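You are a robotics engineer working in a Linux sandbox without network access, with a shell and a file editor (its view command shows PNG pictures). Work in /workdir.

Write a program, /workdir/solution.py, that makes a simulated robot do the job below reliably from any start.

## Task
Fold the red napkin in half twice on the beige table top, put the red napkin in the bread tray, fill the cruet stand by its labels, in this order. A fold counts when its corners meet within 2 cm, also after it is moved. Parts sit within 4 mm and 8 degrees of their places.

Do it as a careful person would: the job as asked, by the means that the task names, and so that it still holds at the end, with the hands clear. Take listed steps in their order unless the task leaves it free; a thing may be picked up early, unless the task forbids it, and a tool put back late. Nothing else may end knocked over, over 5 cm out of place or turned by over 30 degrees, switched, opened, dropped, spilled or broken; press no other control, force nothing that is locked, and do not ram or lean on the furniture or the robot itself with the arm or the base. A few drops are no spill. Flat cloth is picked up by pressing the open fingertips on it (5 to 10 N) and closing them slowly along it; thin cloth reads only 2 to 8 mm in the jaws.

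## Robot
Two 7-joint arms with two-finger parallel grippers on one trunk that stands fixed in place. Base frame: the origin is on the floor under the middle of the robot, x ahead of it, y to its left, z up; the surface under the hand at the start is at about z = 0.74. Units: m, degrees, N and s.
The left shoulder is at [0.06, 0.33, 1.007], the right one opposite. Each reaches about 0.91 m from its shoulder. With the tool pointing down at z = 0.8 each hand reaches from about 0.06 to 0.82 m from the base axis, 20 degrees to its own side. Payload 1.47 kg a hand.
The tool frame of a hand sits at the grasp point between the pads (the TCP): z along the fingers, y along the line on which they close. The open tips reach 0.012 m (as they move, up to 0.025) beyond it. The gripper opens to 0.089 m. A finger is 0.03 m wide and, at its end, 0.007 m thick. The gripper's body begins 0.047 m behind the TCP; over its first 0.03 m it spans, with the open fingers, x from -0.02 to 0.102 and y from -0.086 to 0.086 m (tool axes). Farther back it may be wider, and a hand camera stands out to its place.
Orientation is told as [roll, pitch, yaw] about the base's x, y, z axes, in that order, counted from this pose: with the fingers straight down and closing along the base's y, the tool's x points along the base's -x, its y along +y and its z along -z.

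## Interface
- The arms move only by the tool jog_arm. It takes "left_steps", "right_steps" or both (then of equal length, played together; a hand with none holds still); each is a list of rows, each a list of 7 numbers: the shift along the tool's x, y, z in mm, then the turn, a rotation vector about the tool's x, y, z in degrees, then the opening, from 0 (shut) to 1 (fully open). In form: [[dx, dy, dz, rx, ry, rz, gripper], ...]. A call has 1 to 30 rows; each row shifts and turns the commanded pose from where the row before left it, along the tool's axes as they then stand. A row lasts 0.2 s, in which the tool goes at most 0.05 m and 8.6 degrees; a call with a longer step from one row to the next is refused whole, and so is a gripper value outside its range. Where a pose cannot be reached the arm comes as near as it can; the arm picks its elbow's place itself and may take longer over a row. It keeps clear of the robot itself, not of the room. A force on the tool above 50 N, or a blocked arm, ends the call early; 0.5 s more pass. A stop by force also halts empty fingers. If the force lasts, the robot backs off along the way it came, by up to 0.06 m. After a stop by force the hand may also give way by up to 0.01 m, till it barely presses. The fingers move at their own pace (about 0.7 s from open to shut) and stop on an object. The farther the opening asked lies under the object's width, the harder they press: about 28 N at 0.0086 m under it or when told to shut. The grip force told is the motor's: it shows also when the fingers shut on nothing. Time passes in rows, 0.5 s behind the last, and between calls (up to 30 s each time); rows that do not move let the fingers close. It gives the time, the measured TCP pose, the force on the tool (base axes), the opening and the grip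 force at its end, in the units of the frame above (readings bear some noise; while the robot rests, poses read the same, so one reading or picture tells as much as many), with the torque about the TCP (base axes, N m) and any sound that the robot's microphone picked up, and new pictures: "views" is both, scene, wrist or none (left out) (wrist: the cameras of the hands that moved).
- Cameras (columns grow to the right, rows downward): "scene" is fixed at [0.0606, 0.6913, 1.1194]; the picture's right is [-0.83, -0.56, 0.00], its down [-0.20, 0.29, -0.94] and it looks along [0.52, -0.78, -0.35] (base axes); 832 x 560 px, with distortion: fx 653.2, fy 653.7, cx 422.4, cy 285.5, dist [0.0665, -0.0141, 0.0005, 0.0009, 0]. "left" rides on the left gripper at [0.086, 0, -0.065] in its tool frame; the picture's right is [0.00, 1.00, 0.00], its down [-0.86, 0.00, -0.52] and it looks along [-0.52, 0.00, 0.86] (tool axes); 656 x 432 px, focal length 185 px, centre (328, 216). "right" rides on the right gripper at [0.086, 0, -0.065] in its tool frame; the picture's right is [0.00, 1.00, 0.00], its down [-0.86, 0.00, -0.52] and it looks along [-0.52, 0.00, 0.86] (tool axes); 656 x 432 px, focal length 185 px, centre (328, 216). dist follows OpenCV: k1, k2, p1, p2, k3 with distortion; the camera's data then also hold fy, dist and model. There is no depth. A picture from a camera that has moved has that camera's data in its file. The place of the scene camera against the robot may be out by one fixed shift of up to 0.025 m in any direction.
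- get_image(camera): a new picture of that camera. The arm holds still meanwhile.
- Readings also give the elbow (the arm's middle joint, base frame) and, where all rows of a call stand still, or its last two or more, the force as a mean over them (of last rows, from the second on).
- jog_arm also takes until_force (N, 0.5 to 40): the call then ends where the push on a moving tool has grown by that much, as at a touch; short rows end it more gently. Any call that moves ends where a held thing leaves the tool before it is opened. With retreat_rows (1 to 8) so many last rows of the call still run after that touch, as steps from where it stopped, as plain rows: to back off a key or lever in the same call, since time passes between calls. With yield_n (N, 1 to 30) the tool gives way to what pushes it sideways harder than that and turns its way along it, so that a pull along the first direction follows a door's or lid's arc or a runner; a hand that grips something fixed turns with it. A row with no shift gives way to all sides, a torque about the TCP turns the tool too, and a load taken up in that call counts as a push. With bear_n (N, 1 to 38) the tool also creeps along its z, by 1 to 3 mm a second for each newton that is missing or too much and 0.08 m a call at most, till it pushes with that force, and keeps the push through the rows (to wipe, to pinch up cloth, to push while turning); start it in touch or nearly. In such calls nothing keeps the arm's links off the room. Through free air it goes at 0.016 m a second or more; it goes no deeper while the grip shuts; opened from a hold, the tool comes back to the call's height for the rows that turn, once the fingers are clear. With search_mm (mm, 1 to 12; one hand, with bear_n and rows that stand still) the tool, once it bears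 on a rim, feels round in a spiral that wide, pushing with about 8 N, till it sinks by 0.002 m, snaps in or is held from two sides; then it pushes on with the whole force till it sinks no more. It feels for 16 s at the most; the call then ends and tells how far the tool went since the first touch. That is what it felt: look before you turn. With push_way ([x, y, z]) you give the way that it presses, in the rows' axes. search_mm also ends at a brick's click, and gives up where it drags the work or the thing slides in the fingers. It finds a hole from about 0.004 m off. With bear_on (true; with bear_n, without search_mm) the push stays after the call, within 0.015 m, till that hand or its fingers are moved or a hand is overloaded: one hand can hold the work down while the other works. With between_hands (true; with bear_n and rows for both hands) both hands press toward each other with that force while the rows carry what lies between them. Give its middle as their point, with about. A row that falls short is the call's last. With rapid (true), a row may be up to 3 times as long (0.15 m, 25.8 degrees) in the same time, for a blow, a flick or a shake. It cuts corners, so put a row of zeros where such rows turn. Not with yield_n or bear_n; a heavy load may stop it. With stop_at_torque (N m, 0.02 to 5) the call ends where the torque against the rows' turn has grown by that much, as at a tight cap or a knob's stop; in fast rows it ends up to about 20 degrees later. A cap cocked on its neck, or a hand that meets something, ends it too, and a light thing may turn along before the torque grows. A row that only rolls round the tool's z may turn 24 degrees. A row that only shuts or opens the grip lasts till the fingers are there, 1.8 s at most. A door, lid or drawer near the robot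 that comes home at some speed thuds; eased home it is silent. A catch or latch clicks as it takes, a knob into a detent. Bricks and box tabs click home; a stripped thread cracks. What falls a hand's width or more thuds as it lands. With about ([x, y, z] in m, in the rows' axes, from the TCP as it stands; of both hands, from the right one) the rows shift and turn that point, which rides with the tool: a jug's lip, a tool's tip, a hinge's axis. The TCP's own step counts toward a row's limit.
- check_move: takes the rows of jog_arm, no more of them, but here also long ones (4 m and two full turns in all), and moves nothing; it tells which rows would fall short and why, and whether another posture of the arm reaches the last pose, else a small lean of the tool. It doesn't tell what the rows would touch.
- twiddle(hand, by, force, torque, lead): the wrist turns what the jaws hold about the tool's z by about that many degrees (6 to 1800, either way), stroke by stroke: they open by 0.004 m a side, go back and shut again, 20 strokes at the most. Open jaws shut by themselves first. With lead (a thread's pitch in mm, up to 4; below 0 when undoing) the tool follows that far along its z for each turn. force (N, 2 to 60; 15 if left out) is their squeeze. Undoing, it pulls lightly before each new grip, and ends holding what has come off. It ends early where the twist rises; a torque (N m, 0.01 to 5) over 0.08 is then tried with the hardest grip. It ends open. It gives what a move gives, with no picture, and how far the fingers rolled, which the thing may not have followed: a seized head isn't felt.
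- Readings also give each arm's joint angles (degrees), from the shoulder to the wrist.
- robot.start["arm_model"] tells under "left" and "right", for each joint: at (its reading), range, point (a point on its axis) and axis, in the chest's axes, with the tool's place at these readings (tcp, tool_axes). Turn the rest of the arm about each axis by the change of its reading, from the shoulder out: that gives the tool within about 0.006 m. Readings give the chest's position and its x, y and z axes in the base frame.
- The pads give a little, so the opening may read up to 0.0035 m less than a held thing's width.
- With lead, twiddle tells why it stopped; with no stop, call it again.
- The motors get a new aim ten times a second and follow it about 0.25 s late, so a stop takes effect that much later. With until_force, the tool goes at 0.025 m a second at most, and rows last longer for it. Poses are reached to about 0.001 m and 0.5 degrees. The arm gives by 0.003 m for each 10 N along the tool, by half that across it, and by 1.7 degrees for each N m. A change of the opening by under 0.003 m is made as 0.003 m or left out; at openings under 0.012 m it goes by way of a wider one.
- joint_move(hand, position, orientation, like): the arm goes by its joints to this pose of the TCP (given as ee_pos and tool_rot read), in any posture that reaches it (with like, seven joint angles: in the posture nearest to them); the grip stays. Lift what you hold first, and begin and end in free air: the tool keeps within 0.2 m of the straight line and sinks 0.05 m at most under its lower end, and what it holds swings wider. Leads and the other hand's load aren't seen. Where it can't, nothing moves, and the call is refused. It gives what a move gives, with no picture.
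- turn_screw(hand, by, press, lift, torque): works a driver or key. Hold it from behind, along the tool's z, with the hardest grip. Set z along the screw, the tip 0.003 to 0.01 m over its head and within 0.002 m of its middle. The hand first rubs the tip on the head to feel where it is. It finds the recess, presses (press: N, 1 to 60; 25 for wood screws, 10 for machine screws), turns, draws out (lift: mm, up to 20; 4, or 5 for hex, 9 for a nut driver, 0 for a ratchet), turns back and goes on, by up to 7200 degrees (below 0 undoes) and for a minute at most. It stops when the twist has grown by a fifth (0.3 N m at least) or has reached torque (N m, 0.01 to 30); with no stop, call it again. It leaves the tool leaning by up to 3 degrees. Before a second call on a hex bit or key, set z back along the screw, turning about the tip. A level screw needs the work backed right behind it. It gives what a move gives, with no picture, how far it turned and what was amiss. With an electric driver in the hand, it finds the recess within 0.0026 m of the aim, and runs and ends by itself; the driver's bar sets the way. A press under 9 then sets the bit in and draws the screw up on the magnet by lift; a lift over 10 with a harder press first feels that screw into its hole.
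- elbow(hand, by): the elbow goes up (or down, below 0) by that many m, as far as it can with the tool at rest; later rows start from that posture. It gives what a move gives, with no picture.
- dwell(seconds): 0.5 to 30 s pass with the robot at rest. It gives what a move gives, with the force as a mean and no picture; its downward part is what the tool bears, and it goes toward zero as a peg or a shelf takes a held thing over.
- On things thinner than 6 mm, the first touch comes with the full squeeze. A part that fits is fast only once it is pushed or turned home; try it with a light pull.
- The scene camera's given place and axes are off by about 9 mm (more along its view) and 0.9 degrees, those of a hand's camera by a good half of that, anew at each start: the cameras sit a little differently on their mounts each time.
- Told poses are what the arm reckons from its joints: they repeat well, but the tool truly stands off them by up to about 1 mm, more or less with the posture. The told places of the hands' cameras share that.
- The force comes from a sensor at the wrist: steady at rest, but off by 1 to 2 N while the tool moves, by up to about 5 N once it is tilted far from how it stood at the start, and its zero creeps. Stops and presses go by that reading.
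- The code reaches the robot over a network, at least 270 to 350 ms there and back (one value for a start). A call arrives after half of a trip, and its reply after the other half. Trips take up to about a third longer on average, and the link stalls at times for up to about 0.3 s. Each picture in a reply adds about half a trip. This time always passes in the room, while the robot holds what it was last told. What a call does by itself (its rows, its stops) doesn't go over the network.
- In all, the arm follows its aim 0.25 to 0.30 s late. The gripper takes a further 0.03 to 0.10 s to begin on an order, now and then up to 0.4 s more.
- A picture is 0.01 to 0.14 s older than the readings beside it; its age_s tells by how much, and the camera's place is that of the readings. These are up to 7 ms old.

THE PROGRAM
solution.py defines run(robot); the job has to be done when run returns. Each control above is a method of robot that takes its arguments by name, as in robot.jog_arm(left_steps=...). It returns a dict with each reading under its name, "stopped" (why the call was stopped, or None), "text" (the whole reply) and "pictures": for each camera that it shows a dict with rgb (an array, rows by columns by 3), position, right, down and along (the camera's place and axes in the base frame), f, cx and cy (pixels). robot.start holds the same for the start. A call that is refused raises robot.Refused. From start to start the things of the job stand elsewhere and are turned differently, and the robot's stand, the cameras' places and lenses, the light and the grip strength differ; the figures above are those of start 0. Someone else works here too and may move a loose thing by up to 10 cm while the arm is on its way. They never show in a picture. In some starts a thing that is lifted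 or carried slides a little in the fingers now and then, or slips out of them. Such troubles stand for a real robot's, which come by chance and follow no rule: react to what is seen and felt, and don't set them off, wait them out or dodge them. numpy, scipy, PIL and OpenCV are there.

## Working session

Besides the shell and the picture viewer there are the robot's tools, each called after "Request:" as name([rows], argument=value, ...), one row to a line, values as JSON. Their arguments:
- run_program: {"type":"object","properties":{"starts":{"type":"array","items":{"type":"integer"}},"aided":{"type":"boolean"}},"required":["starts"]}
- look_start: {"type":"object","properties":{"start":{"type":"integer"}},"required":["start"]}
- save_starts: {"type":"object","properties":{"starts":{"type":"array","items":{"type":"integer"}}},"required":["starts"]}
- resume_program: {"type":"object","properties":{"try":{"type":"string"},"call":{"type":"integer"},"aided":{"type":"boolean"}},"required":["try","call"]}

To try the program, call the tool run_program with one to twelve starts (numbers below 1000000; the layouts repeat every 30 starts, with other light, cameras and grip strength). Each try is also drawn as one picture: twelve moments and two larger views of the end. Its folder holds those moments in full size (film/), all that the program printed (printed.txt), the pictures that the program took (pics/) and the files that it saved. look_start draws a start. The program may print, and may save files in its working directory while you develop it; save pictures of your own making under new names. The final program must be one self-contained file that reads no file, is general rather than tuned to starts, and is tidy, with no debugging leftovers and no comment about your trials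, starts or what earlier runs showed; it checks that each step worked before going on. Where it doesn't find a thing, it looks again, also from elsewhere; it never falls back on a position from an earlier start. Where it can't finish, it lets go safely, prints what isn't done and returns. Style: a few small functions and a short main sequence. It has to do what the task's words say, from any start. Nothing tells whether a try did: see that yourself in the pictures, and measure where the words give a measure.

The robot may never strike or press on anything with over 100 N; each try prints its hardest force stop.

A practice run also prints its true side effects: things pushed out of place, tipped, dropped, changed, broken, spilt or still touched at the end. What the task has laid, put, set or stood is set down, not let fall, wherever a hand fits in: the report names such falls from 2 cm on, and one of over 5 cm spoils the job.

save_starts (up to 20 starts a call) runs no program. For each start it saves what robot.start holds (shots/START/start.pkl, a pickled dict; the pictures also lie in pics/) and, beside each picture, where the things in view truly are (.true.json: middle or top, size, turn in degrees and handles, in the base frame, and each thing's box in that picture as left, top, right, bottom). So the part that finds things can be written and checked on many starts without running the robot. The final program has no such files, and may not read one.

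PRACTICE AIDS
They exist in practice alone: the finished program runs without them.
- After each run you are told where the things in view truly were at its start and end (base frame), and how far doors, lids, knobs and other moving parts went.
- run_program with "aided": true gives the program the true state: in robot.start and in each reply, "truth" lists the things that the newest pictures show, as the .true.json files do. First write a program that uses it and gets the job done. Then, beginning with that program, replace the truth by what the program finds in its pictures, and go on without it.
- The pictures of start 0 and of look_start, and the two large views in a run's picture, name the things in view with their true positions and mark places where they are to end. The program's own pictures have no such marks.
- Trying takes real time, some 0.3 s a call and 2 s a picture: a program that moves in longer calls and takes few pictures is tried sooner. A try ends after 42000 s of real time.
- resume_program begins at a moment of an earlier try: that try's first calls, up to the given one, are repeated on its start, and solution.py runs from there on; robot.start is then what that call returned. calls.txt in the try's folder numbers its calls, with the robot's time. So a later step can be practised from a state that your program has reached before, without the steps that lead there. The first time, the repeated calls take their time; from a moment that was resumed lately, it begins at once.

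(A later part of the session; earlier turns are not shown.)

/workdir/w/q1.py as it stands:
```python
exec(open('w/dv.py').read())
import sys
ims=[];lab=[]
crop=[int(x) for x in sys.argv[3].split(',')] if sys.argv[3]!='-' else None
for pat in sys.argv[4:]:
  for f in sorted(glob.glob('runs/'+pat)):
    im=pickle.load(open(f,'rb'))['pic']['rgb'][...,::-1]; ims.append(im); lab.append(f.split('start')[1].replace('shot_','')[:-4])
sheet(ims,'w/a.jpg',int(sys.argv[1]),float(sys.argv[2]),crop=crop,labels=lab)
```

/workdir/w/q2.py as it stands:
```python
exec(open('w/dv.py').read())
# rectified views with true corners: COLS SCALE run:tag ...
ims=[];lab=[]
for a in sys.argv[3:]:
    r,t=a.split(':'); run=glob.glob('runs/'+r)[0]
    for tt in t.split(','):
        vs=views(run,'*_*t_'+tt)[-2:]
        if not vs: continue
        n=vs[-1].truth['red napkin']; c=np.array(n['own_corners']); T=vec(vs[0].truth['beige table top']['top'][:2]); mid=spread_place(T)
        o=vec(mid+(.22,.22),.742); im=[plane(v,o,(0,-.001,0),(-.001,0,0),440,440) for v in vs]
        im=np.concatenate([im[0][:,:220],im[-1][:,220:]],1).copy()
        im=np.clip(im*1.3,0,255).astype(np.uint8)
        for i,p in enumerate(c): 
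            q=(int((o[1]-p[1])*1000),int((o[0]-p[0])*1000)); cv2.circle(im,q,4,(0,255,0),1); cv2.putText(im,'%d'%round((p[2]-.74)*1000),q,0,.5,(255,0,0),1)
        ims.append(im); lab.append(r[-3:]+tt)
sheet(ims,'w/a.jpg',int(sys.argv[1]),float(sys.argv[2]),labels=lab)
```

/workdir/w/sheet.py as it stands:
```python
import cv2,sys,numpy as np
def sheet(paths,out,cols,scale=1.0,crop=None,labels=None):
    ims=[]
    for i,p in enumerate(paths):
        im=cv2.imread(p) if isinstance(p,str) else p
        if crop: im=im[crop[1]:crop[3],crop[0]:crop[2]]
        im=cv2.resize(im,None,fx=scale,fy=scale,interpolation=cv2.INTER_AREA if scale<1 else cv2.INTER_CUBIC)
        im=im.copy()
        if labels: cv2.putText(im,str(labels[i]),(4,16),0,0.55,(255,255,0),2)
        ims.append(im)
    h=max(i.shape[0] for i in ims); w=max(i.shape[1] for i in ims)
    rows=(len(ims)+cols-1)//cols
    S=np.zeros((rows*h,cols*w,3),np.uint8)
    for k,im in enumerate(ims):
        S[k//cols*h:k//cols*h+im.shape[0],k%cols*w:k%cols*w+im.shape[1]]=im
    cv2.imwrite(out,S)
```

View /workdir/w/a.jpg

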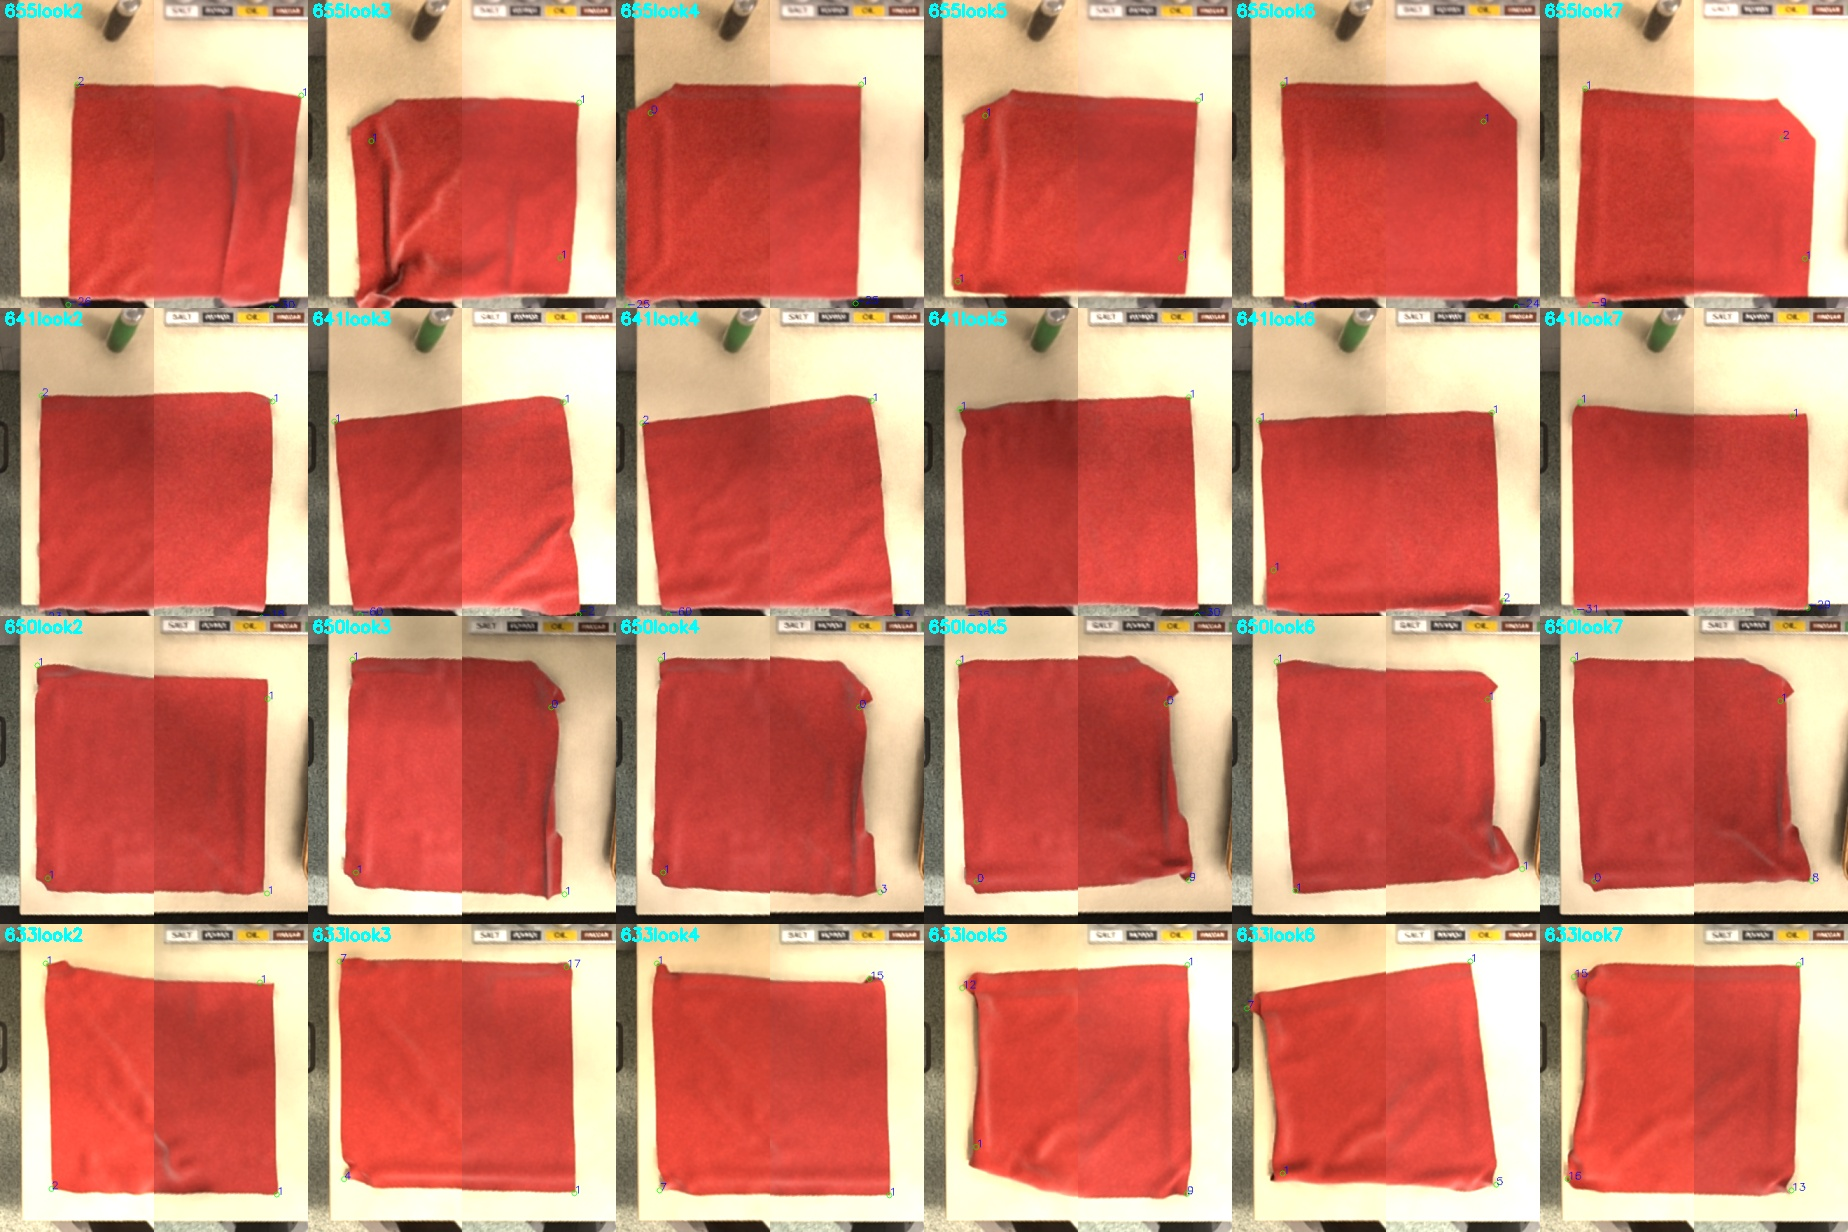

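```bash
cd /workdir && for d in runs/030*; do echo "== $d $(grep -E '^TABLE' $d/log.txt | tr '\n' ' ')"; grep -E '^SCENE' $d/log.txt | head -2| cut -c1-150; done; cat src/c_find.py
```

```text
== runs/030_start630 TABLE [ 0.661 -0.051  0.35 ] 0.83 [0.66, -0.05, 0.74] 
SCENE [ 0.72  -0.02   0.775] 0.65 [ 0.434 -0.253  0.75 ] 0.73 [0, 1, 2, 3, 4]
SCENE [ 0.72  -0.021  0.475] 0.65 [ 0.434 -0.251  0.75 ] 0.74 [0, 1, 2, 3, 4]
== runs/030_start631 TABLE [ 0.658 -0.004  0.1  ] 0.85 [0.66, 0.0, 0.74] 
SCENE [0.721 0.028 0.475] 0.58 [ 0.441 -0.192  6.   ] 0.67 [0, 1, 2, 3, 4]
== runs/030_start632 TABLE [0.543 0.057 0.6  ] 0.81 [0.61, 0.05, 0.74] 
SCENE [0.671 0.084 0.25 ] 0.69 [ 0.397 -0.089 -1.95 ] 0.67 [0, 1, 2, 3, 4]
SCENE [ 0.671  0.083 -0.125] 0.68 [ 0.397 -0.089 -2.25 ] 0.67 [0, 1, 2, 3, 4]
== runs/030_start633 TABLE [ 0.66  -0.048  0.35 ] 0.79 [0.66, -0.05, 0.74] 
SCENE [ 0.722 -0.019  0.25 ] 0.68 [ 0.46  -0.262 -4.2  ] 0.74 [0, 1, 2, 3, 4]
SCENE [ 0.722 -0.02   0.25 ] 0.69 [ 0.46  -0.262 -4.2  ] 0.73 [3, 1, 2, 0, 4]
== runs/030_start635 TABLE [ 0.708 -0.046  0.25 ] 0.82 [0.71, -0.05, 0.74] 
SCENE [ 0.771 -0.018  0.1  ] 0.7 [ 0.523 -0.197  2.7  ] 0.78 [0, 1, 2, 3, 4]
== runs/030_start639 TABLE [ 0.657 -0.003 -0.15 ] 0.85 [0.66, 0.0, 0.74] 
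SCENE [0.72  0.029 0.25 ] 0.66 [ 0.437 -0.205  2.55 ] 0.7 [0, 1, 2, 3, 4]
SCENE [0.72  0.029 0.4  ] 0.66 [ 0.437 -0.204  2.55 ] 0.71 [0, 1, 2, 3, 4]
== runs/030_start641 TABLE [ 0.541 -0.048  0.1  ] 0.84 [0.61, -0.05, 0.74] 
SCENE [ 0.672 -0.019  0.025] 0.66 [  0.443  -0.246 -10.05 ] 0.74 [0, 1, 2, 3, 4]
SCENE [ 0.672 -0.02   0.1  ] 0.67 [  0.443  -0.246 -10.5  ] 0.75 [0, 1, 2, 3, 4]
== runs/030_start643 TABLE [ 0.556 -0.002  0.25 ] 0.87 [0.56, 0.0, 0.74] 
SCENE [0.62  0.028 0.4  ] 0.57 [ 0.415 -0.215  1.8  ] 0.69 [0, 1, 2, 3, 4]
SCENE [0.62  0.027 0.325] 0.57 [ 0.415 -0.216  2.25 ] 0.67 [0, 1, 2, 3, 4]
== runs/030_start647 TABLE [0.713 0.055 0.65 ] 0.82 [0.71, 0.05, 0.74] 
SCENE [0.773 0.083 0.25 ] 0.69 [ 0.488 -0.129 -2.55 ] 0.71 [0, 1, 2, 3, 4]
SCENE [0.773 0.082 0.1  ] 0.69 [ 0.488 -0.129 -1.95 ] 0.72 [0, 1, 2, 3, 4]
== runs/030_start650 TABLE [0.555 0.003 0.1  ] 0.9 [0.56, 0.0, 0.74] 
SCENE [ 0.621  0.032 -0.425] 0.63 [ 0.339 -0.167 -7.5  ] 0.75 [0, 1, 2, 3, 4]
SCENE [0.621 0.032 0.025] 0.64 [ 0.339 -0.167 -7.8  ] 0.74 [0, 1, 2, 3, 4]
== runs/030_start652 TABLE [0.545 0.093 1.35 ] 0.59 [0.71, 0.1, 0.74] 
SCENE [0.625 0.226 0.85 ] 0.19 [ 0.464 -0.024 -0.6  ] 0.65 [4, 2, 1, 3, 0]
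SCENE [ 0.514  0.016 -3.95 ] 0.19 [ 0.464 -0.023 -0.6  ] 0.65 [0, 1, 2, 4, 3]
== runs/030_start655 TABLE [ 0.546 -0.045  0.65 ] 0.82 [0.61, -0.05, 0.74] 
SCENE [ 0.672 -0.018  0.025] 0.59 [ 0.384 -0.23  -3.   ] 0.73 [0, 1, 2, 3, 4]
SCENE [ 0.672 -0.019 -0.125] 0.59 [ 0.384 -0.231 -2.7  ] 0.73 [0, 1, 2, 3, 4]


# ---------------------------------------------------------------- finding rigid things

SHORT, TALL = 0.062, 0.095
CRUETS = {"salt": SHORT, "pepper": SHORT, "oil": TALL, "vinegar": TALL, "herbs": SHORT}
BODY_COLOURS = {"salt": (-0.14, -0.01, -0.03), "pepper": (-0.85, 0, -0.02), "oil": (-0.5, 0.13, 0.54),
                "vinegar": (-0.75, 0.17, 0.04), "herbs": (-0.68, -0.33, 0.24)}
LABEL_COLOURS = {"salt": (0.01, -0.05, -0.12), "pepper": (-0.4, -0.05, -0.14), "oil": (-0.38, 0.1, 0.78),
                 "vinegar": (-0.33, 0.09, -0.07), "herbs": (-0.18, -0.22, 0.02)}
RING_PITCH, RING_FLOOR, RING_TOP = 0.05, 0.005, 0.025


def edge_score(views, outline):
    """How well outlines follow edges in the views, from 0 to 1; outline(view) gives their points and tangents."""
    total, seen, most = 0, 0, 0
    for view in views:
        points, tangents = outline(view)
        u, v = np.moveaxis(unit(view.project(points + 0.002 * tangents) - view.project(points)), -1, 0)
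        uu, uv, vv = np.moveaxis(view.sample(view.slopes, points), -1, 0)
        along = uu * u * u + 2 * uv * u * v + vv * v * v
        rise = np.maximum(np.sqrt(np.abs(uu + vv - along)) - np.sqrt(np.abs(along)), 0)
        weight = view.sees(points)
        total, seen, most = total + (weight * rise / (rise + 0.08)).sum(-1), seen + weight.sum(-1), points.shape[-2]
    return total / np.maximum(seen, 0.8 * most * min(len(views), 2))


def refine(score, guess, steps):
    """Climb from a guess to the nearest top of score; returns the place and its score."""
    offsets = grid(*[(0, -1, 1, -2, 2)] * len(guess)) * steps
    for scale in (0.5, 0.25, 0.1):
        values = score(guess + scale * offsets)
        guess = guess + scale * offsets[values.argmax()]
    return guess, values.max()


def search(score, middle, reach, steps):
    """The best place within reach of middle, and its score."""
    places = middle + grid(*[np.arange(-r, r + s / 2, s) for r, s in zip(reach, steps)])
    values = np.concatenate([score(places[i:i + 3000]) for i in range(0, len(places), 3000)])
    return max((refine(score, place, steps) for place in places[np.argsort(-values)[:4]]), key=lambda hit: hit[1])


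def placed(places, points, directions=False):
    """Points (or directions) of a thing's own frame, for the thing standing at each (x, y, turn)."""
    turned_points = points @ turned(np.outer(places[:, 2], UP)).mT
    return turned_points if directions else turned_points + np.c_[places[:, :2], np.full(len(places), TABLE_Z)][:, None]


def segments(ends, count):
    """Points and tangents along straight lines."""
    ends = np.array(ends, float)
    points = np.linspace(ends[:, 0], ends[:, 1], count, axis=1)
    return points.reshape(-1, 3), unit(ends[:, 1] - ends[:, 0]).repeat(count, 0)


def circle(centre, radius, count):
    out = np.c_[heading(np.arange(count) * 360 / count), np.zeros(count)]
    return centre + radius * out, np.cross(UP, out)


def find_shape(views, parts, middle, reach, steps):
    """Where a thing with these outline parts stands, as (x, y, turn), and how well it fits there."""
    points, tangents = (np.concatenate(column) for column in zip(*parts))

    def score(places):
        outline = placed(places, points), placed(places, tangents, directions=True)
        return edge_score(views, lambda view: outline)

    return search(score, middle, reach, vec(steps))


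def find_table(views):
    """The table's middle, from its near and left edges."""
    edges = segments([[(-0.378, -0.1, 0), (-0.378, 0.34, 0)], [(-0.36, 0.359, 0), (0.1, 0.359, 0)]], 25)
    return find_shape(views, [edges], vec(0.63, 0.02, 0), (0.14, 0.14, 0), (0.003, 0.003, 1))


def find_tray(views, middle, reach):
    sides = [[turned(turn * UP) @ (0.115, y, 0.035) for y in (-0.09, 0.09)] for turn in range(0, 360, 90)]
    return find_shape(views, [segments(sides, 8)], middle, reach, (0.005, 0.005, 3))


def tray_box(tray):
    return box(vec(tray[:2], TABLE_Z), (0.1, 0.1, 0.018), (0, 0, tray[2]), 0.018)


def slots(stand, x=0.0, z=RING_FLOOR):
    """The five places along the stand, from left to right."""
    return placed(stand[None], np.array([(x, RING_PITCH * (2 - i), z) for i in range(5)]))[0]


def find_stand(views, middle, reach):
    """The stand's middle ring and its turn, from the rims of the rings and the frames of the labels."""
    parts = []
    for y in RING_PITCH * np.arange(-2, 3):
        parts.append(circle(vec(0, y, RING_TOP), 0.0185, 8))
        parts.append(segments([[(x, y - 0.014, 0.004), (x, y + 0.014, 0.004)] for x in (-0.0265, -0.0405)], 2))
        parts.append(segments([[(-0.03, y + s, 0.004), (-0.037, y + s, 0.004)] for s in (-0.022, 0.022)], 2))
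    return find_shape(views, parts, middle, reach, (0.003, 0.003, 1.5))


def read_labels(views, stand):
    """Which ring belongs to each cruet, from the colours of the labels."""
    points = slots(stand, -0.0335, 0.004)[:, None] + np.outer(np.linspace(-0.017, 0.017, 9), vec(heading(stand[2] + 90), 0))
    seen = np.concatenate([view.sees(points) for view in views], 1)
    colours = np.concatenate([view.sample(view.colours, points) for view in views], 1)
    misfit = [(likeness(colours, colour) * seen).sum(1) / np.maximum(seen.sum(1), 1) for colour in LABEL_COLOURS.values()]
    return dict(zip(LABEL_COLOURS, linear_sum_assignment(misfit, maximize=True)[1]))


def likeness(colours, colour):
    return np.exp(-0.5 * norm((colours - colour) / (vec(0.33, 0.07, 0.09) + vec(0, 0.2, 0.2) * np.abs(colour))) ** 2)


def cap_outline(feet, height, wider=0.0):
    """Points and tangents round the caps of cruets that stand with their feet at these points."""
    points, tangents = circle((height - 0.0045) * UP, (0.0135 if height == SHORT else 0.0085) + wider, 12)
    return feet[:, None] + points, tangents


def cap_contrast(view, feet, height, margin):
    """How much cooler in colour than its surroundings the place of each cap is, from -1 to 1."""
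    inner, outer = (view.sample(view.warmth, cap_outline(feet, height, wider)[0]) for wider in (-margin, margin))
    return np.tanh((outer - inner) / 0.12).mean(1)


def cap_fit(view, feet, height):
    """How well a cap seen from close by fits at each place."""
    rim, beside = (edge_score([view], lambda _: cap_outline(feet, height, wider)) for wider in (0, 0.003))
    return cap_contrast(view, feet, height, 0.0015) + rim - 0.5 * beside


def cruet_signs(views, feet, name):
    """How well the cap, the sides and the colour of a cruet show at each place; near views count most."""
    values, weights, height = [], [], CRUETS[name]
    for view in views:
        towards = unit(view.position - feet - 0.04 * UP) * (1, 1, 0)
        levels, across = np.outer(vec(0.28, 0.43, 0.58) * height, UP), 0.0155 * np.cross(UP, unit(towards))
        front = (feet + 0.014 * unit(towards))[:, None] + levels
        sides = np.concatenate([(feet + side * across)[:, None] + levels for side in (-1, 1)], 1)
        values.append([cap_contrast(view, feet, height, 0.003), edge_score([view], lambda _: (sides, UP)),
                       likeness(view.sample(view.colours, front), BODY_COLOURS[name]).mean(1)])
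        slant = view.sees(front).all(1) * np.clip(4 * norm(towards) - 0.5, 0, 1)
        weights.append(np.minimum(0.33 / norm(view.position - feet), 1) ** 2
                       * [view.sees(cap_outline(feet, height, 0.003)[0]).all(1), slant, slant])
    return (np.array(values) * weights).sum(0) / np.maximum(np.sum(weights, 0), 1)


def find_cruets(views, table, stand, tray):
    """The feet of the cruets that stand upright on the table or in the stand."""
    feet = at_height(table + grid(np.arange(-0.37, 0.22, 0.004), np.arange(-0.35, 0.355, 0.004)), TABLE_Z)
    free = (norm(feet[:, None] - slots(stand)).min(1) > 0.032) & (distance_to(feet + 0.018 * UP, [tray_box(tray)]) > 0.004)
    feet = np.concatenate([feet[free], slots(stand)])
    scores, found = {}, {}
    for name in CRUETS:
        cap, sides, colour = cruet_signs(views, feet, name)
        scores[name] = (1.3 * cap + 0.55 * sides + 0.4 * colour) * np.minimum(colour + 0.6, 1)
    while scores:
        name = max(scores, key=lambda name: scores[name].max())
        score = scores.pop(name)
        log('  cruet', name, feet[score.argmax()], round(score.max(), 2))
        if score.max() > 0.75:
            found[name] = feet[score.argmax()]
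            scores = {other: score * (norm(feet - found[name]) > 0.028) for other, score in scores.items()}
    return found
```

```bash
cd /workdir && cat w/dv.py | head -40; ls runs/030_start641 | head -8; python3 w/q1.py 3 0.9 - '030_start641/shot_00[3-4]_left_cal.pkl' '030_start652/shot_00[3-4]_left_cal.pkl' '030_start643/shot_00[3-4]_left_cal.pkl'
```

```text
import sys,glob,pickle,re,time;sys.path.insert(0,'/workdir/w')
import os
SRC=[f for f in sorted(glob.glob('/workdir/src/[a-h]_*.py'))]
exec(''.join(open(f).read() for f in SRC))
from sheet import sheet
np.set_printoptions(precision=3,suppress=True,linewidth=200)
NM=dict(salt='salt cellar',pepper='pepper pot',oil='oil cruet',vinegar='vinegar cruet',herbs='herb shaker')
C0=np.array([.086,0,-.065]); _a=np.radians(31.1); A0=np.array([[0,1,0],[-np.cos(_a),0,-np.sin(_a)],[-np.sin(_a),0,np.cos(_a)]]).T
def load(f): return pickle.load(open(f,'rb'))
def runs(pat): return sorted(glob.glob('/workdir/runs/'+pat),key=lambda r:[int(x) for x in re.findall(r'\d+',r)])
def frame(pic):
    v=View(pic); tool=v.axes@A0.T; return v.position-tool@C0,tool
def shift_of(run,h):
    f=f'{run}/mount_{h}.npy'
    if not os.path.exists(f):
        pics=[d['pic'] for d in map(load,sorted(glob.glob(f'{run}/shot_*_{h}_*.pkl'))[:12]) if d['last'][h+'_grip_width']>.088][:6]
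        np.save(f,calibrate(pics,*frame(pics[-1])))
    return np.load(f)
def view_of(f):
    d=load(f); h=f.split('/')[-1].split('_')[2]; tcp,tool=frame(d['pic']); w=d['last'][h+'_grip_width']
    v=View(d['pic'],d['shift'] if d.get('shift') is not None and np.size(d['shift'])==6 and np.any(d['shift']) else shift_of(os.path.dirname(f),h)).hide_fingers(tcp,tool,w); v.truth=d['truth']; v.T=vec(v.truth['beige table top']['top'][:2]); 'survey' in f and v.balance(v.T); v.last=d['last']; v.hand=h; v.tcp=tcp; v.tool=tool; v.name=f.split('start')[-1].replace('/shot','')[:-4]; return v
def views(run,pat): return [view_of(f) for f in sorted(glob.glob(f'{run}/shot_{pat}.pkl'))]
def plane(v,o,u,w,nu,nw):
    """image with rows along w, cols along u"""
    P=o+np.arange(nw)[:,None,None]*vec(w)+np.arange(nu)[None,:,None]*vec(u); return v.sample(v.rgb,P)[...,::-1].clip(0,255).astype(np.uint8).copy()
def log(*a):
    if os.environ.get('V'): print(*a)
calls.txt
film
film.png
log.txt
pics
printed.txt
shot_002_left_cal.pkl
shot_003_left_cal.pkl
```

View /workdir/w/a.jpg

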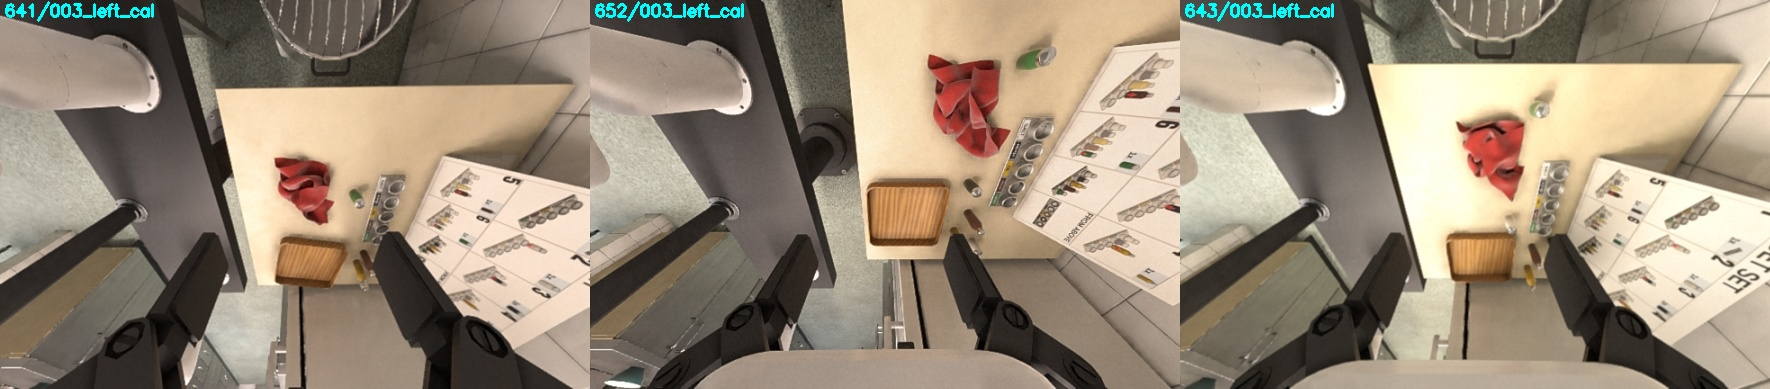

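```bash
cd /workdir && for s in 643 633 641 655 647; do echo "=== $s"; grep -E "^MOVE|^  (low|stand|down|SEARCH|END|PUT|way|cmp)|SHORT" runs/030_start$s/log.txt | cut -c1-120 | sed 's/tilt/t/; s/^  way.*/ way/' | tr '\n' '|' | sed 's/|MOVE/\nMOVE/g; s/  */ /g' | cut -c1-330; echo; done
```

```text
=== 643
 cmp salt:4 pepper:2 oil:3 vinegar:1 herbs:3 []
MOVE herbs left 0 0.015 spins -7 -5 [0.621 0.278 0.74 ] t 25.4| low 1.26 err [-2.5 0.8] t 0 z [0.74, 0.802]| way| down dz -0.0006 0.0319| END True err [-3.5 0.1] t 0 z [0.74, 0.802]
MOVE salt left 0 0.015 spins -55 -52 [ 0.241 -0.102 0.74 ] t 59.2| low 1.21 err [-2.7 2.8] t 0 z [0.74, 0.802]| way| down dz 0.0017 0.0312| END True err [-2.5 3.1] t 0 z [0.74, 0.802]| cmp salt:7 pepper:2 oil:3 vinegar:1 herbs:3 []
MOVE salt left 0 0.015 spins -53 -50 None t 358.2| stand [0.618 0.032 0.325] 0.67 err [-3.4 1.4] t 0 z [0.74, 0.765]| low 0.95 err [-2. 1.4] t 0 z [0.74, 0.802]| way| down dz -0.0005 0.0317| END True err [-3. 3.5] t 0 z [0.745, 0.807]
MOVE pepper right 0 0.014 spins 48 81 None t 396.9| stand [0.621 0.03 0.625] 0.61 err [ 0.5 -0.4] t 0 z [0.74, 0.765]| low 1.09 err [1.2 0.8] t 0 z [0.74, 0.802]| way| down dz 0.0175 0.0317| SEARCH dz -0.0001| END True err [6.9 1.7] t 0 z [0.745, 0.807]
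MOVE herbs left 0 0.015 spins -20 -20 None t 445.6| stand [ 0.614 0.026 -0.125] 0.66 err [-3.3 0.4] t 0 z [0.74, 0.765]| low 1.12 err [-3.5 1.3] t 0 z [0.74, 0.802]| way| down dz 0.0 0.0317| END True err [-3.6 1.4] t 0 z [0.745, 0.807]
MOVE oil left 28 0.011 spins -48 -89 None t 477.1| stand [0.613 0.027 0.625] 0.64 err [-3.8 1.1] t 0 z [0.74, 0.765]| low 1.28 err [-1.7 1.5] t 0 z [0.74, 0.835]| way| down dz 0.0016 0.0317| END True err [-0.8 2.2] t 0 z [0.745, 0.84]
MOVE vinegar right 0 0.013 spins -88 -91 None t 505.6| stand [0.617 0.025 0.625] 0.59 err [ 0.4 -0.7] t 0 z [0.74, 0.765]| low 1.03 err [-0.2 -1.9] t 0 z [0.74, 0.835]| way| down dz 0.0286 0.0317| SEARCH dz 0.0281| PUT BACK|SHORT [('right', array([ 0.606, -0.162, 0.821, -88.002, 0.486, 0.417]), array([ 0.602, -0.165, 0.807, -87.
MOVE vinegar right 0 0.013 spins -75 -77 None t 571.9| stand [ 0.644 0.034 10.975] 0.59 err [ 1. -1.7] t 0 z [0.74, 0.765]| low 1.21 err [ 0.3 -0.9] t 0 z [0.74, 0.835]| way| down dz 0.0172 0.0319| SEARCH dz 0.0005| END True err [5.3 2. ] t 0 z [0.745, 0.84]| cmp salt:2 pepper:5 oil:3 vinegar:4 herbs:2 []|

=== 633
 cmp salt:3 pepper:2 oil:2 vinegar:1 herbs:2 []
MOVE herbs left 0 0.015 spins -18 -13 [0.725 0.172 0.74 ] t 24.0| low 1.0 err [ 2. -0.1] t 0 z [0.74, 0.802]| way| down dz -0.0004 0.0316| END True err [-0.2 -0.3] t 0 z [0.74, 0.802]
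MOVE salt right 15 0.012 spins -79 -90 [ 0.645 -0.328 0.74 ] t 59.4| low 1.25 err [-0.2 0.2] t 0 z [0.74, 0.802]| way| down dz 0.0033 0.0313| END True err [-1.2 -1.3] t 0 z [0.74, 0.802]| cmp salt:1 pepper:2 oil:2 vinegar:1 herbs:2 []
MOVE salt right 15 0.012 spins -90 -54 None t 333.0| stand [ 0.721 -0.02 0.175] 0.71 err [0.1 0.2] t 0 z [0.74, 0.765]| low 1.4 err [ 0.3 -0.3] t 0 z [0.74, 0.802]| way| down dz 0.0034 0.0308| END True err [ 0.2 -0.8] t 0 z [0.745, 0.807]
MOVE pepper right 28 0.011 spins -62 -31 None t 369.4| stand [ 0.721 -0.02 -0.05 ] 0.69 err [-0.4 -0.2] t 0 z [0.74, 0.765]| low 1.24 err [ 0.8 -1. ] t 0 z [0.74, 0.802]| way| down dz -0.0005 0.0321| END True err [-0.4 -0.3] t 0 z [0.745, 0.807]
MOVE herbs left 40 0.005 spins -73 -79 None t 396.8| stand [ 0.722 -0.02 -0.05 ] 0.7 err [0.7 0.1] t 0 z [0.74, 0.765]| low 1.27 err [1.3 0.7] t 0 z [0.74, 0.802]| way| down dz -0.0002 0.0321| END True err [-0.4 0.1] t 0 z [0.745, 0.807]
MOVE oil right 15 0.011 spins 52 85 None t 429.2| stand [ 0.721 -0.02 0.325] 0.67 err [-0.4 -0. ] t 0 z [0.74, 0.765]| low 1.37 err [-0.4 -0.3] t 0 z [0.74, 0.835]| way| down dz -0.0001 0.0316| END True err [-1.4 -0.9] t 0 z [0.745, 0.84]
MOVE vinegar left 40 0.008 spins -10 -81 None t 461.4| stand [ 0.722 -0.019 0.175] 0.68 err [0.8 0.8] t 0 z [0.74, 0.765]| low 1.47 err [0.1 0.4] t 0 z [0.74, 0.835]| way| down dz -0.0002 0.0316| END True err [0.5 0.8] t 0 z [0.745, 0.84]| cmp salt:1 pepper:0 oil:2 vinegar:0 herbs:1 []
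MOVE salt right 15 0.013 spins 96 97 [ 0.605 -0.108 0.74 ] t 513.8| low 0.71 err [ 0.6 -0.9] t 0 z [0.745, 0.807]| way| down dz -0.0001 0.0316| END True err [-0.2 -0.3] t 0 z [0.74, 0.802]
MOVE salt left 15 0.001 spins -24 -21 None t 550.8| stand [ 0.722 -0.019 0.7 ] 0.67 err [0.5 1. ] t 0 z [0.74, 0.765]| low 1.17 err [1.6 0. ] t 0 z [0.74, 0.802]| way| down dz 0.0376 0.0321| SEARCH dz 0.0212| PUT BACK| down dz -0.0022 0.0321| END False err [ 90.3 200.1] t 90 z [0.733, 0.779]| cmp salt:157 pepper:1 oil:2 vinegar:

=== 641
 cmp salt:1 pepper:1 oil:1 vinegar:3 herbs:0 []
MOVE herbs left 0 0.015 spins -29 -16 [0.606 0.172 0.74 ] t 24.7| low 1.26 err [ 0.5 -1. ] t 0 z [0.74, 0.802]| way| down dz 0.0003 0.0317| END True err [0.3 0.3] t 0 z [0.74, 0.802]| cmp salt:1 pepper:1 oil:1 vinegar:3 herbs:3 []
MOVE salt right 28 0.006 spins -93 4 None t 313.1| stand [ 0.672 -0.018 -0.5 ] 0.69 err [0.6 2.2] t 0 z [0.74, 0.765]| low 1.24 err [0.3 0. ] t 0 z [0.74, 0.802]| way| down dz 0.0181 0.032| SEARCH dz -0.0006| END True err [0.4 0.1] t 0 z [0.745, 0.807]
MOVE herbs right 15 0.009 spins -2 4 None t 363.5| stand [ 0.672 -0.018 -0.8 ] 0.68 err [0. 1.] t 0 z [0.74, 0.765]| low 1.4 err [1.6 1. ] t 0 z [0.74, 0.802]| way| down dz 0.0001 0.032| END True err [-0.4 -0.1] t 0 z [0.745, 0.807]
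MOVE oil right 15 0.006 spins -98 -3 None t 394.2| stand [ 0.672 -0.018 -0.575] 0.7 err [0.3 1.4] t 0 z [0.74, 0.765]| low 1.45 err [ 0.8 -0.5] t 0 z [0.74, 0.835]| way| down dz 0.016 0.032| SEARCH dz -0.0003| END True err [5.3 3.3] t 0 z [0.745, 0.84]
MOVE vinegar right 0 0.0 spins 87 83 None t 443.7| stand [ 0.67 -0.02 -5.45] 0.68 err [0.8 2.2] t 0 z [0.74, 0.765]| low 1.41 err [-0.9 -0.4] t 0 z [0.74, 0.835]| way| down dz 0.0172 0.032| SEARCH dz -0.0001| END True err [7. 1.6] t 0 z [0.745, 0.84]
MOVE pepper right 0 -0.005 spins -132 -109 [ 0.546 -0.088 0.74 ] t 492.2| low 1.27 err [ 0.5 -1.4] t 0 z [0.74, 0.802]| END False err [-186.7 286.3] t 0 z [0.74, 0.802]| cmp salt:2 pepper:4 oil:4 vinegar:4 herbs:1 []
MOVE pepper right 28 0.001 spins -49 -49 [ 0.546 -0.088 0.74 ] t 526.0| low 1.29 err [ 1. -1.2] t 0 z [0.74, 0.802]| way| down dz -0.0001 0.0317| END True err [ 0.3 -0.7] t 0 z [0.74, 0.802]
MOVE pepper left 0 -0.001 spins -86 -86 None t 575.0| stand [ 0.668 -0.024 -7.625] 0.61 err [ 0.9 -1.8] t 0 z [0.74, 0.765]| low 1.34 err [ 0.1 -1.2] t 0 z [0.74, 0.802]| way| down dz 0.0001 0.0317| END True err [-0.6 -1.4] t 0 z [0.745, 0.807]| cmp salt:2 pepper:0 oil:4 vinegar:4 herbs:1 []|

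=== 655
 cmp salt:2 pepper:3 oil:1 vinegar:3 herbs:3 []
MOVE pepper left 0 0.015 spins -30 -16 [0.611 0.175 0.74 ] t 23.0| low 1.19 err [ 2.4 -0.4] t 0 z [0.74, 0.802]| way| down dz 0.0022 0.0308| END True err [1. 0.] t 0 z [0.74, 0.802]
MOVE vinegar right 0 0.014 spins 26 12 [ 0.571 -0.225 0.74 ] t 66.6| low 1.47 err [0.3 0.2] t 0 z [0.74, 0.835]| way| down dz -0.0004 0.0315| END True err [-0. -1.] t 0 z [0.74, 0.835]| cmp salt:2 pepper:3 oil:1 vinegar:1 herbs:3 []
MOVE salt right 15 0.011 spins 14 4 None t 347.9| stand [ 0.669 -0.02 -0.275] 0.68 err [-1.8 -0.4] t 0 z [0.74, 0.765]| low 1.22 err [-1. -0.3] t 0 z [0.74, 0.802]| way| down dz -0.0004 0.0315| END True err [ 0.6 -0.4] t 0 z [0.745, 0.807]
MOVE pepper left 0 0.006 spins -90 -86 None t 399.8| stand [ 0.673 -0.018 0.325] 0.68 err [1.9 1.5] t 0 z [0.74, 0.765]| low 1.18 err [ 1.5 -0.8] t 0 z [0.74, 0.802]| way| down dz 0.017 0.0315| SEARCH dz -0.0005| END True err [ 2.6 -5.5] t 0 z [0.745, 0.807]
MOVE vinegar left 28 0.01 spins -2 -3 None t 448.6| stand [ 0.671 -0.013 -0.2 ] 0.7 err [1.1 0.8] t 0 z [0.74, 0.765]| low 1.45 err [2. 1.] t 0 z [0.74, 0.835]| way| down dz -0.0002 0.0315| END True err [ 1.9 -0.2] t 0 z [0.745, 0.84]
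MOVE oil right 15 -0.009 spins 7 7 [ 0.571 -0.125 0.74 ] t 482.9| low 1.29 err [-0. 0.7] t 0 z [0.74, 0.835]| way| down dz 0.0006 0.0315| END True err [-0. -1.] t 0 z [0.74, 0.835]
MOVE oil left 0 0.005 spins -87 -89 None t 517.9| stand [ 0.67 -0.013 -0.35 ] 0.68 err [0.4 0.6] t 0 z [0.74, 0.765]| low 1.33 err [ 2.5 -0.8] t 0 z [0.74, 0.835]| way| down dz -0.0001 0.0319| END True err [ 0.4 -0.5] t 0 z [0.745, 0.84]
MOVE herbs left 28 -0.012 spins -3 -4 [ 0.551 -0.005 0.74 ] t 550.5| low 1.38 err [1.8 0.5] t 0 z [0.74, 0.802]| way| down dz 0.0003 0.0319| END True err [1. 1.] t 0 z [0.74, 0.802]
MOVE herbs right 0 0.005 spins -86 -85 None t 577.4| stand [ 0.668 -0.016 -1.1 ] 0.64 err [-2.2 -1.4] t 0 z [0.74, 0.765]| low 1.23 err [ 0.2 -0.2] t 0 z [0.74, 0.802]| way| down dz 0.0003 0.0312| END True err [-1.1 -1.6] t 0 z [0.745, 0.807]| cmp salt:2 pepper:1 oil:1 vinegar:1 herbs:2 []|

=== 647
 cmp salt:1 pepper:3 oil:2 vinegar:3 herbs:1 []
MOVE herbs left 15 0.013 spins -7 -4 [0.778 0.275 0.74 ] t 23.6| low 1.27 err [-1.2 -2. ] t 0 z [0.74, 0.802]| way| down dz -0.0004 0.0316| END True err [-2.2 0.2] t 0 z [0.74, 0.802]
MOVE pepper left 15 0.013 spins -59 -61 [ 0.678 -0.045 0.74 ] t 57.0| low 1.16 err [-2. -0.6] t 0 z [0.74, 0.802]| way| down dz 0.0012 0.0313| END True err [-1.2 0.2] t 0 z [0.74, 0.802]
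MOVE salt right 15 0.012 spins -14 -16 [ 0.778 -0.145 0.74 ] t 77.2| low 1.32 err [-0.4 -0.5] t 0 z [0.74, 0.802]| way| down dz -0.0 0.0316| END True err [-1.2 0.2] t 0 z [0.74, 0.802]|SHORT [('left', array([ 0.651, 0.359, 0.808, 90. , 0.1 , -0.1 ]), array([ 0.652, 0.358, 0.836, 90. , 0.3 , | cmp salt:2 pepper:2 oil:2 vinegar:3 
MOVE salt right 15 0.012 spins -15 -9 [0.618 0.075 0.74 ] t 269.1| low 1.3 err [-0.2 -0.5] t 0 z [0.74, 0.802]| way| down dz -0.0001 0.0316| END True err [-0.2 -0.8] t 0 z [0.74, 0.802]
MOVE salt left 15 0.013 spins -25 -12 None t 304.2| stand [0.77 0.078 0.475] 0.72 err [-1.2 -1.6] t 0 z [0.74, 0.765]| low 1.33 err [-1.5 -1.8] t 0 z [0.74, 0.802]| way| down dz 0.0002 0.0316| END True err [-2. -0.6] t 0 z [0.745, 0.807]
MOVE pepper left 40 0.01 spins -91 -91 None t 332.2| stand [0.77 0.079 0.475] 0.7 err [-0.7 -1.3] t 0 z [0.74, 0.765]| low 1.31 err [-3.2 -0.3] t 0 z [0.74, 0.802]| way| down dz -0.0003 0.0316| END True err [-0.2 0.7] t 0 z [0.745, 0.807]
MOVE herbs left 28 0.012 spins -19 -26 None t 357.1| stand [0.77 0.079 0.625] 0.7 err [-1. -1.3] t 0 z [0.74, 0.765]| low 1.31 err [-1.7 -1.5] t 0 z [0.74, 0.802]| way| down dz 0.0165 0.0316| SEARCH dz -0.0003| END True err [-1. -0.2] t 0 z [0.745, 0.807]
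MOVE oil left 40 0.005 spins -74 -79 None t 387.2| stand [0.77 0.078 1. ] 0.7 err [-1.6 -2.5] t 0 z [0.74, 0.765]| low 1.53 err [-2.4 -1.1] t 0 z [0.74, 0.835]| way| down dz 0.0003 0.0316| END True err [-0.6 -0.3] t 0 z [0.745, 0.84]
MOVE vinegar left 28 0.0 spins -64 -68 None t 414.3| stand [0.771 0.078 1. ] 0.69 err [-1.3 -2. ] t 0 z [0.74, 0.765]| low 1.46 err [-1.7 -1.1] t 0 z [0.74, 0.835]| way| down dz 0.0061 0.032| END True err [-0.4 -0.8] t 0 z [0.745, 0.84]| cmp salt:3 pepper:4 oil:4 vinegar:3 herbs:3 []|
```

```bash
cd /workdir && python3 w/q2.py 8 0.55 '030_start630:look0,look1,look2,look3,look4,look5,look6,lookF1' '030_start631:look0,look1,look2,look3,look4,look5,look6,look7' '030_start639:look0,look1,look2,look3,look4,look5,look6,look7' '030_start643:look0,look1,look2,look3,look4,look5,look6,look7'; for s in 630 631 639 643; do grep -E "^pair" runs/030_start$s/log.txt | awk '{gsub(/[\[\]]/," "); printf "%s(%s,%s|%s,%s) ", substr($2,1,1),$4,$5,$10,$11}'; echo; done
```

```text
F(0.41,0.17|0.59,0.08) T(0.39,0.27|0.37,-0.01) T(0.48,0.19|0.43,0.05) T(0.31,0.06|0.58,-0.06) T(0.52,0.28|0.62,0.03) T(0.36,0.27|0.35,-0.01) T(0.35,0.27|0.34,-0.02) 
F(0.46,0.24|0.58,0.08) F(0.54,0.22|0.38,0.02) F(0.59,0.3|0.38,0.02) F(0.38,0.32|0.36,0.02) T(0.36,0.34|0.54,0.21) T(0.35,0.27|0.34,-0.02) T(0.63,0.32|0.63,0.02) T(0.34,0.32|0.33,0.03) 
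F(0.42,0.13|0.51,-0.05) T(0.45,0.28|0.42,0.02) T(0.61,0.31|0.61,0.02) F(0.45,0.22|0.61,0.02) T(0.45,0.22|0.55,0.07) T(0.58,0.1|0.39,0.03) T(0.36,0.3|0.34,0.) T(0.34,0.32|0.35,0.02) 
F(0.38,0.22|0.5,0.06) F(0.3,0.32|0.33,0.02) F(0.27,0.31|0.46,0.18) T(0.3,0.27|0.5,0.23) T(0.25,0.27|0.24,0.07) F(0.26,0.33|0.33,0.02) T(0.41,0.14|0.28,0.02) T(0.49,0.27|0.25,0.28) 
```

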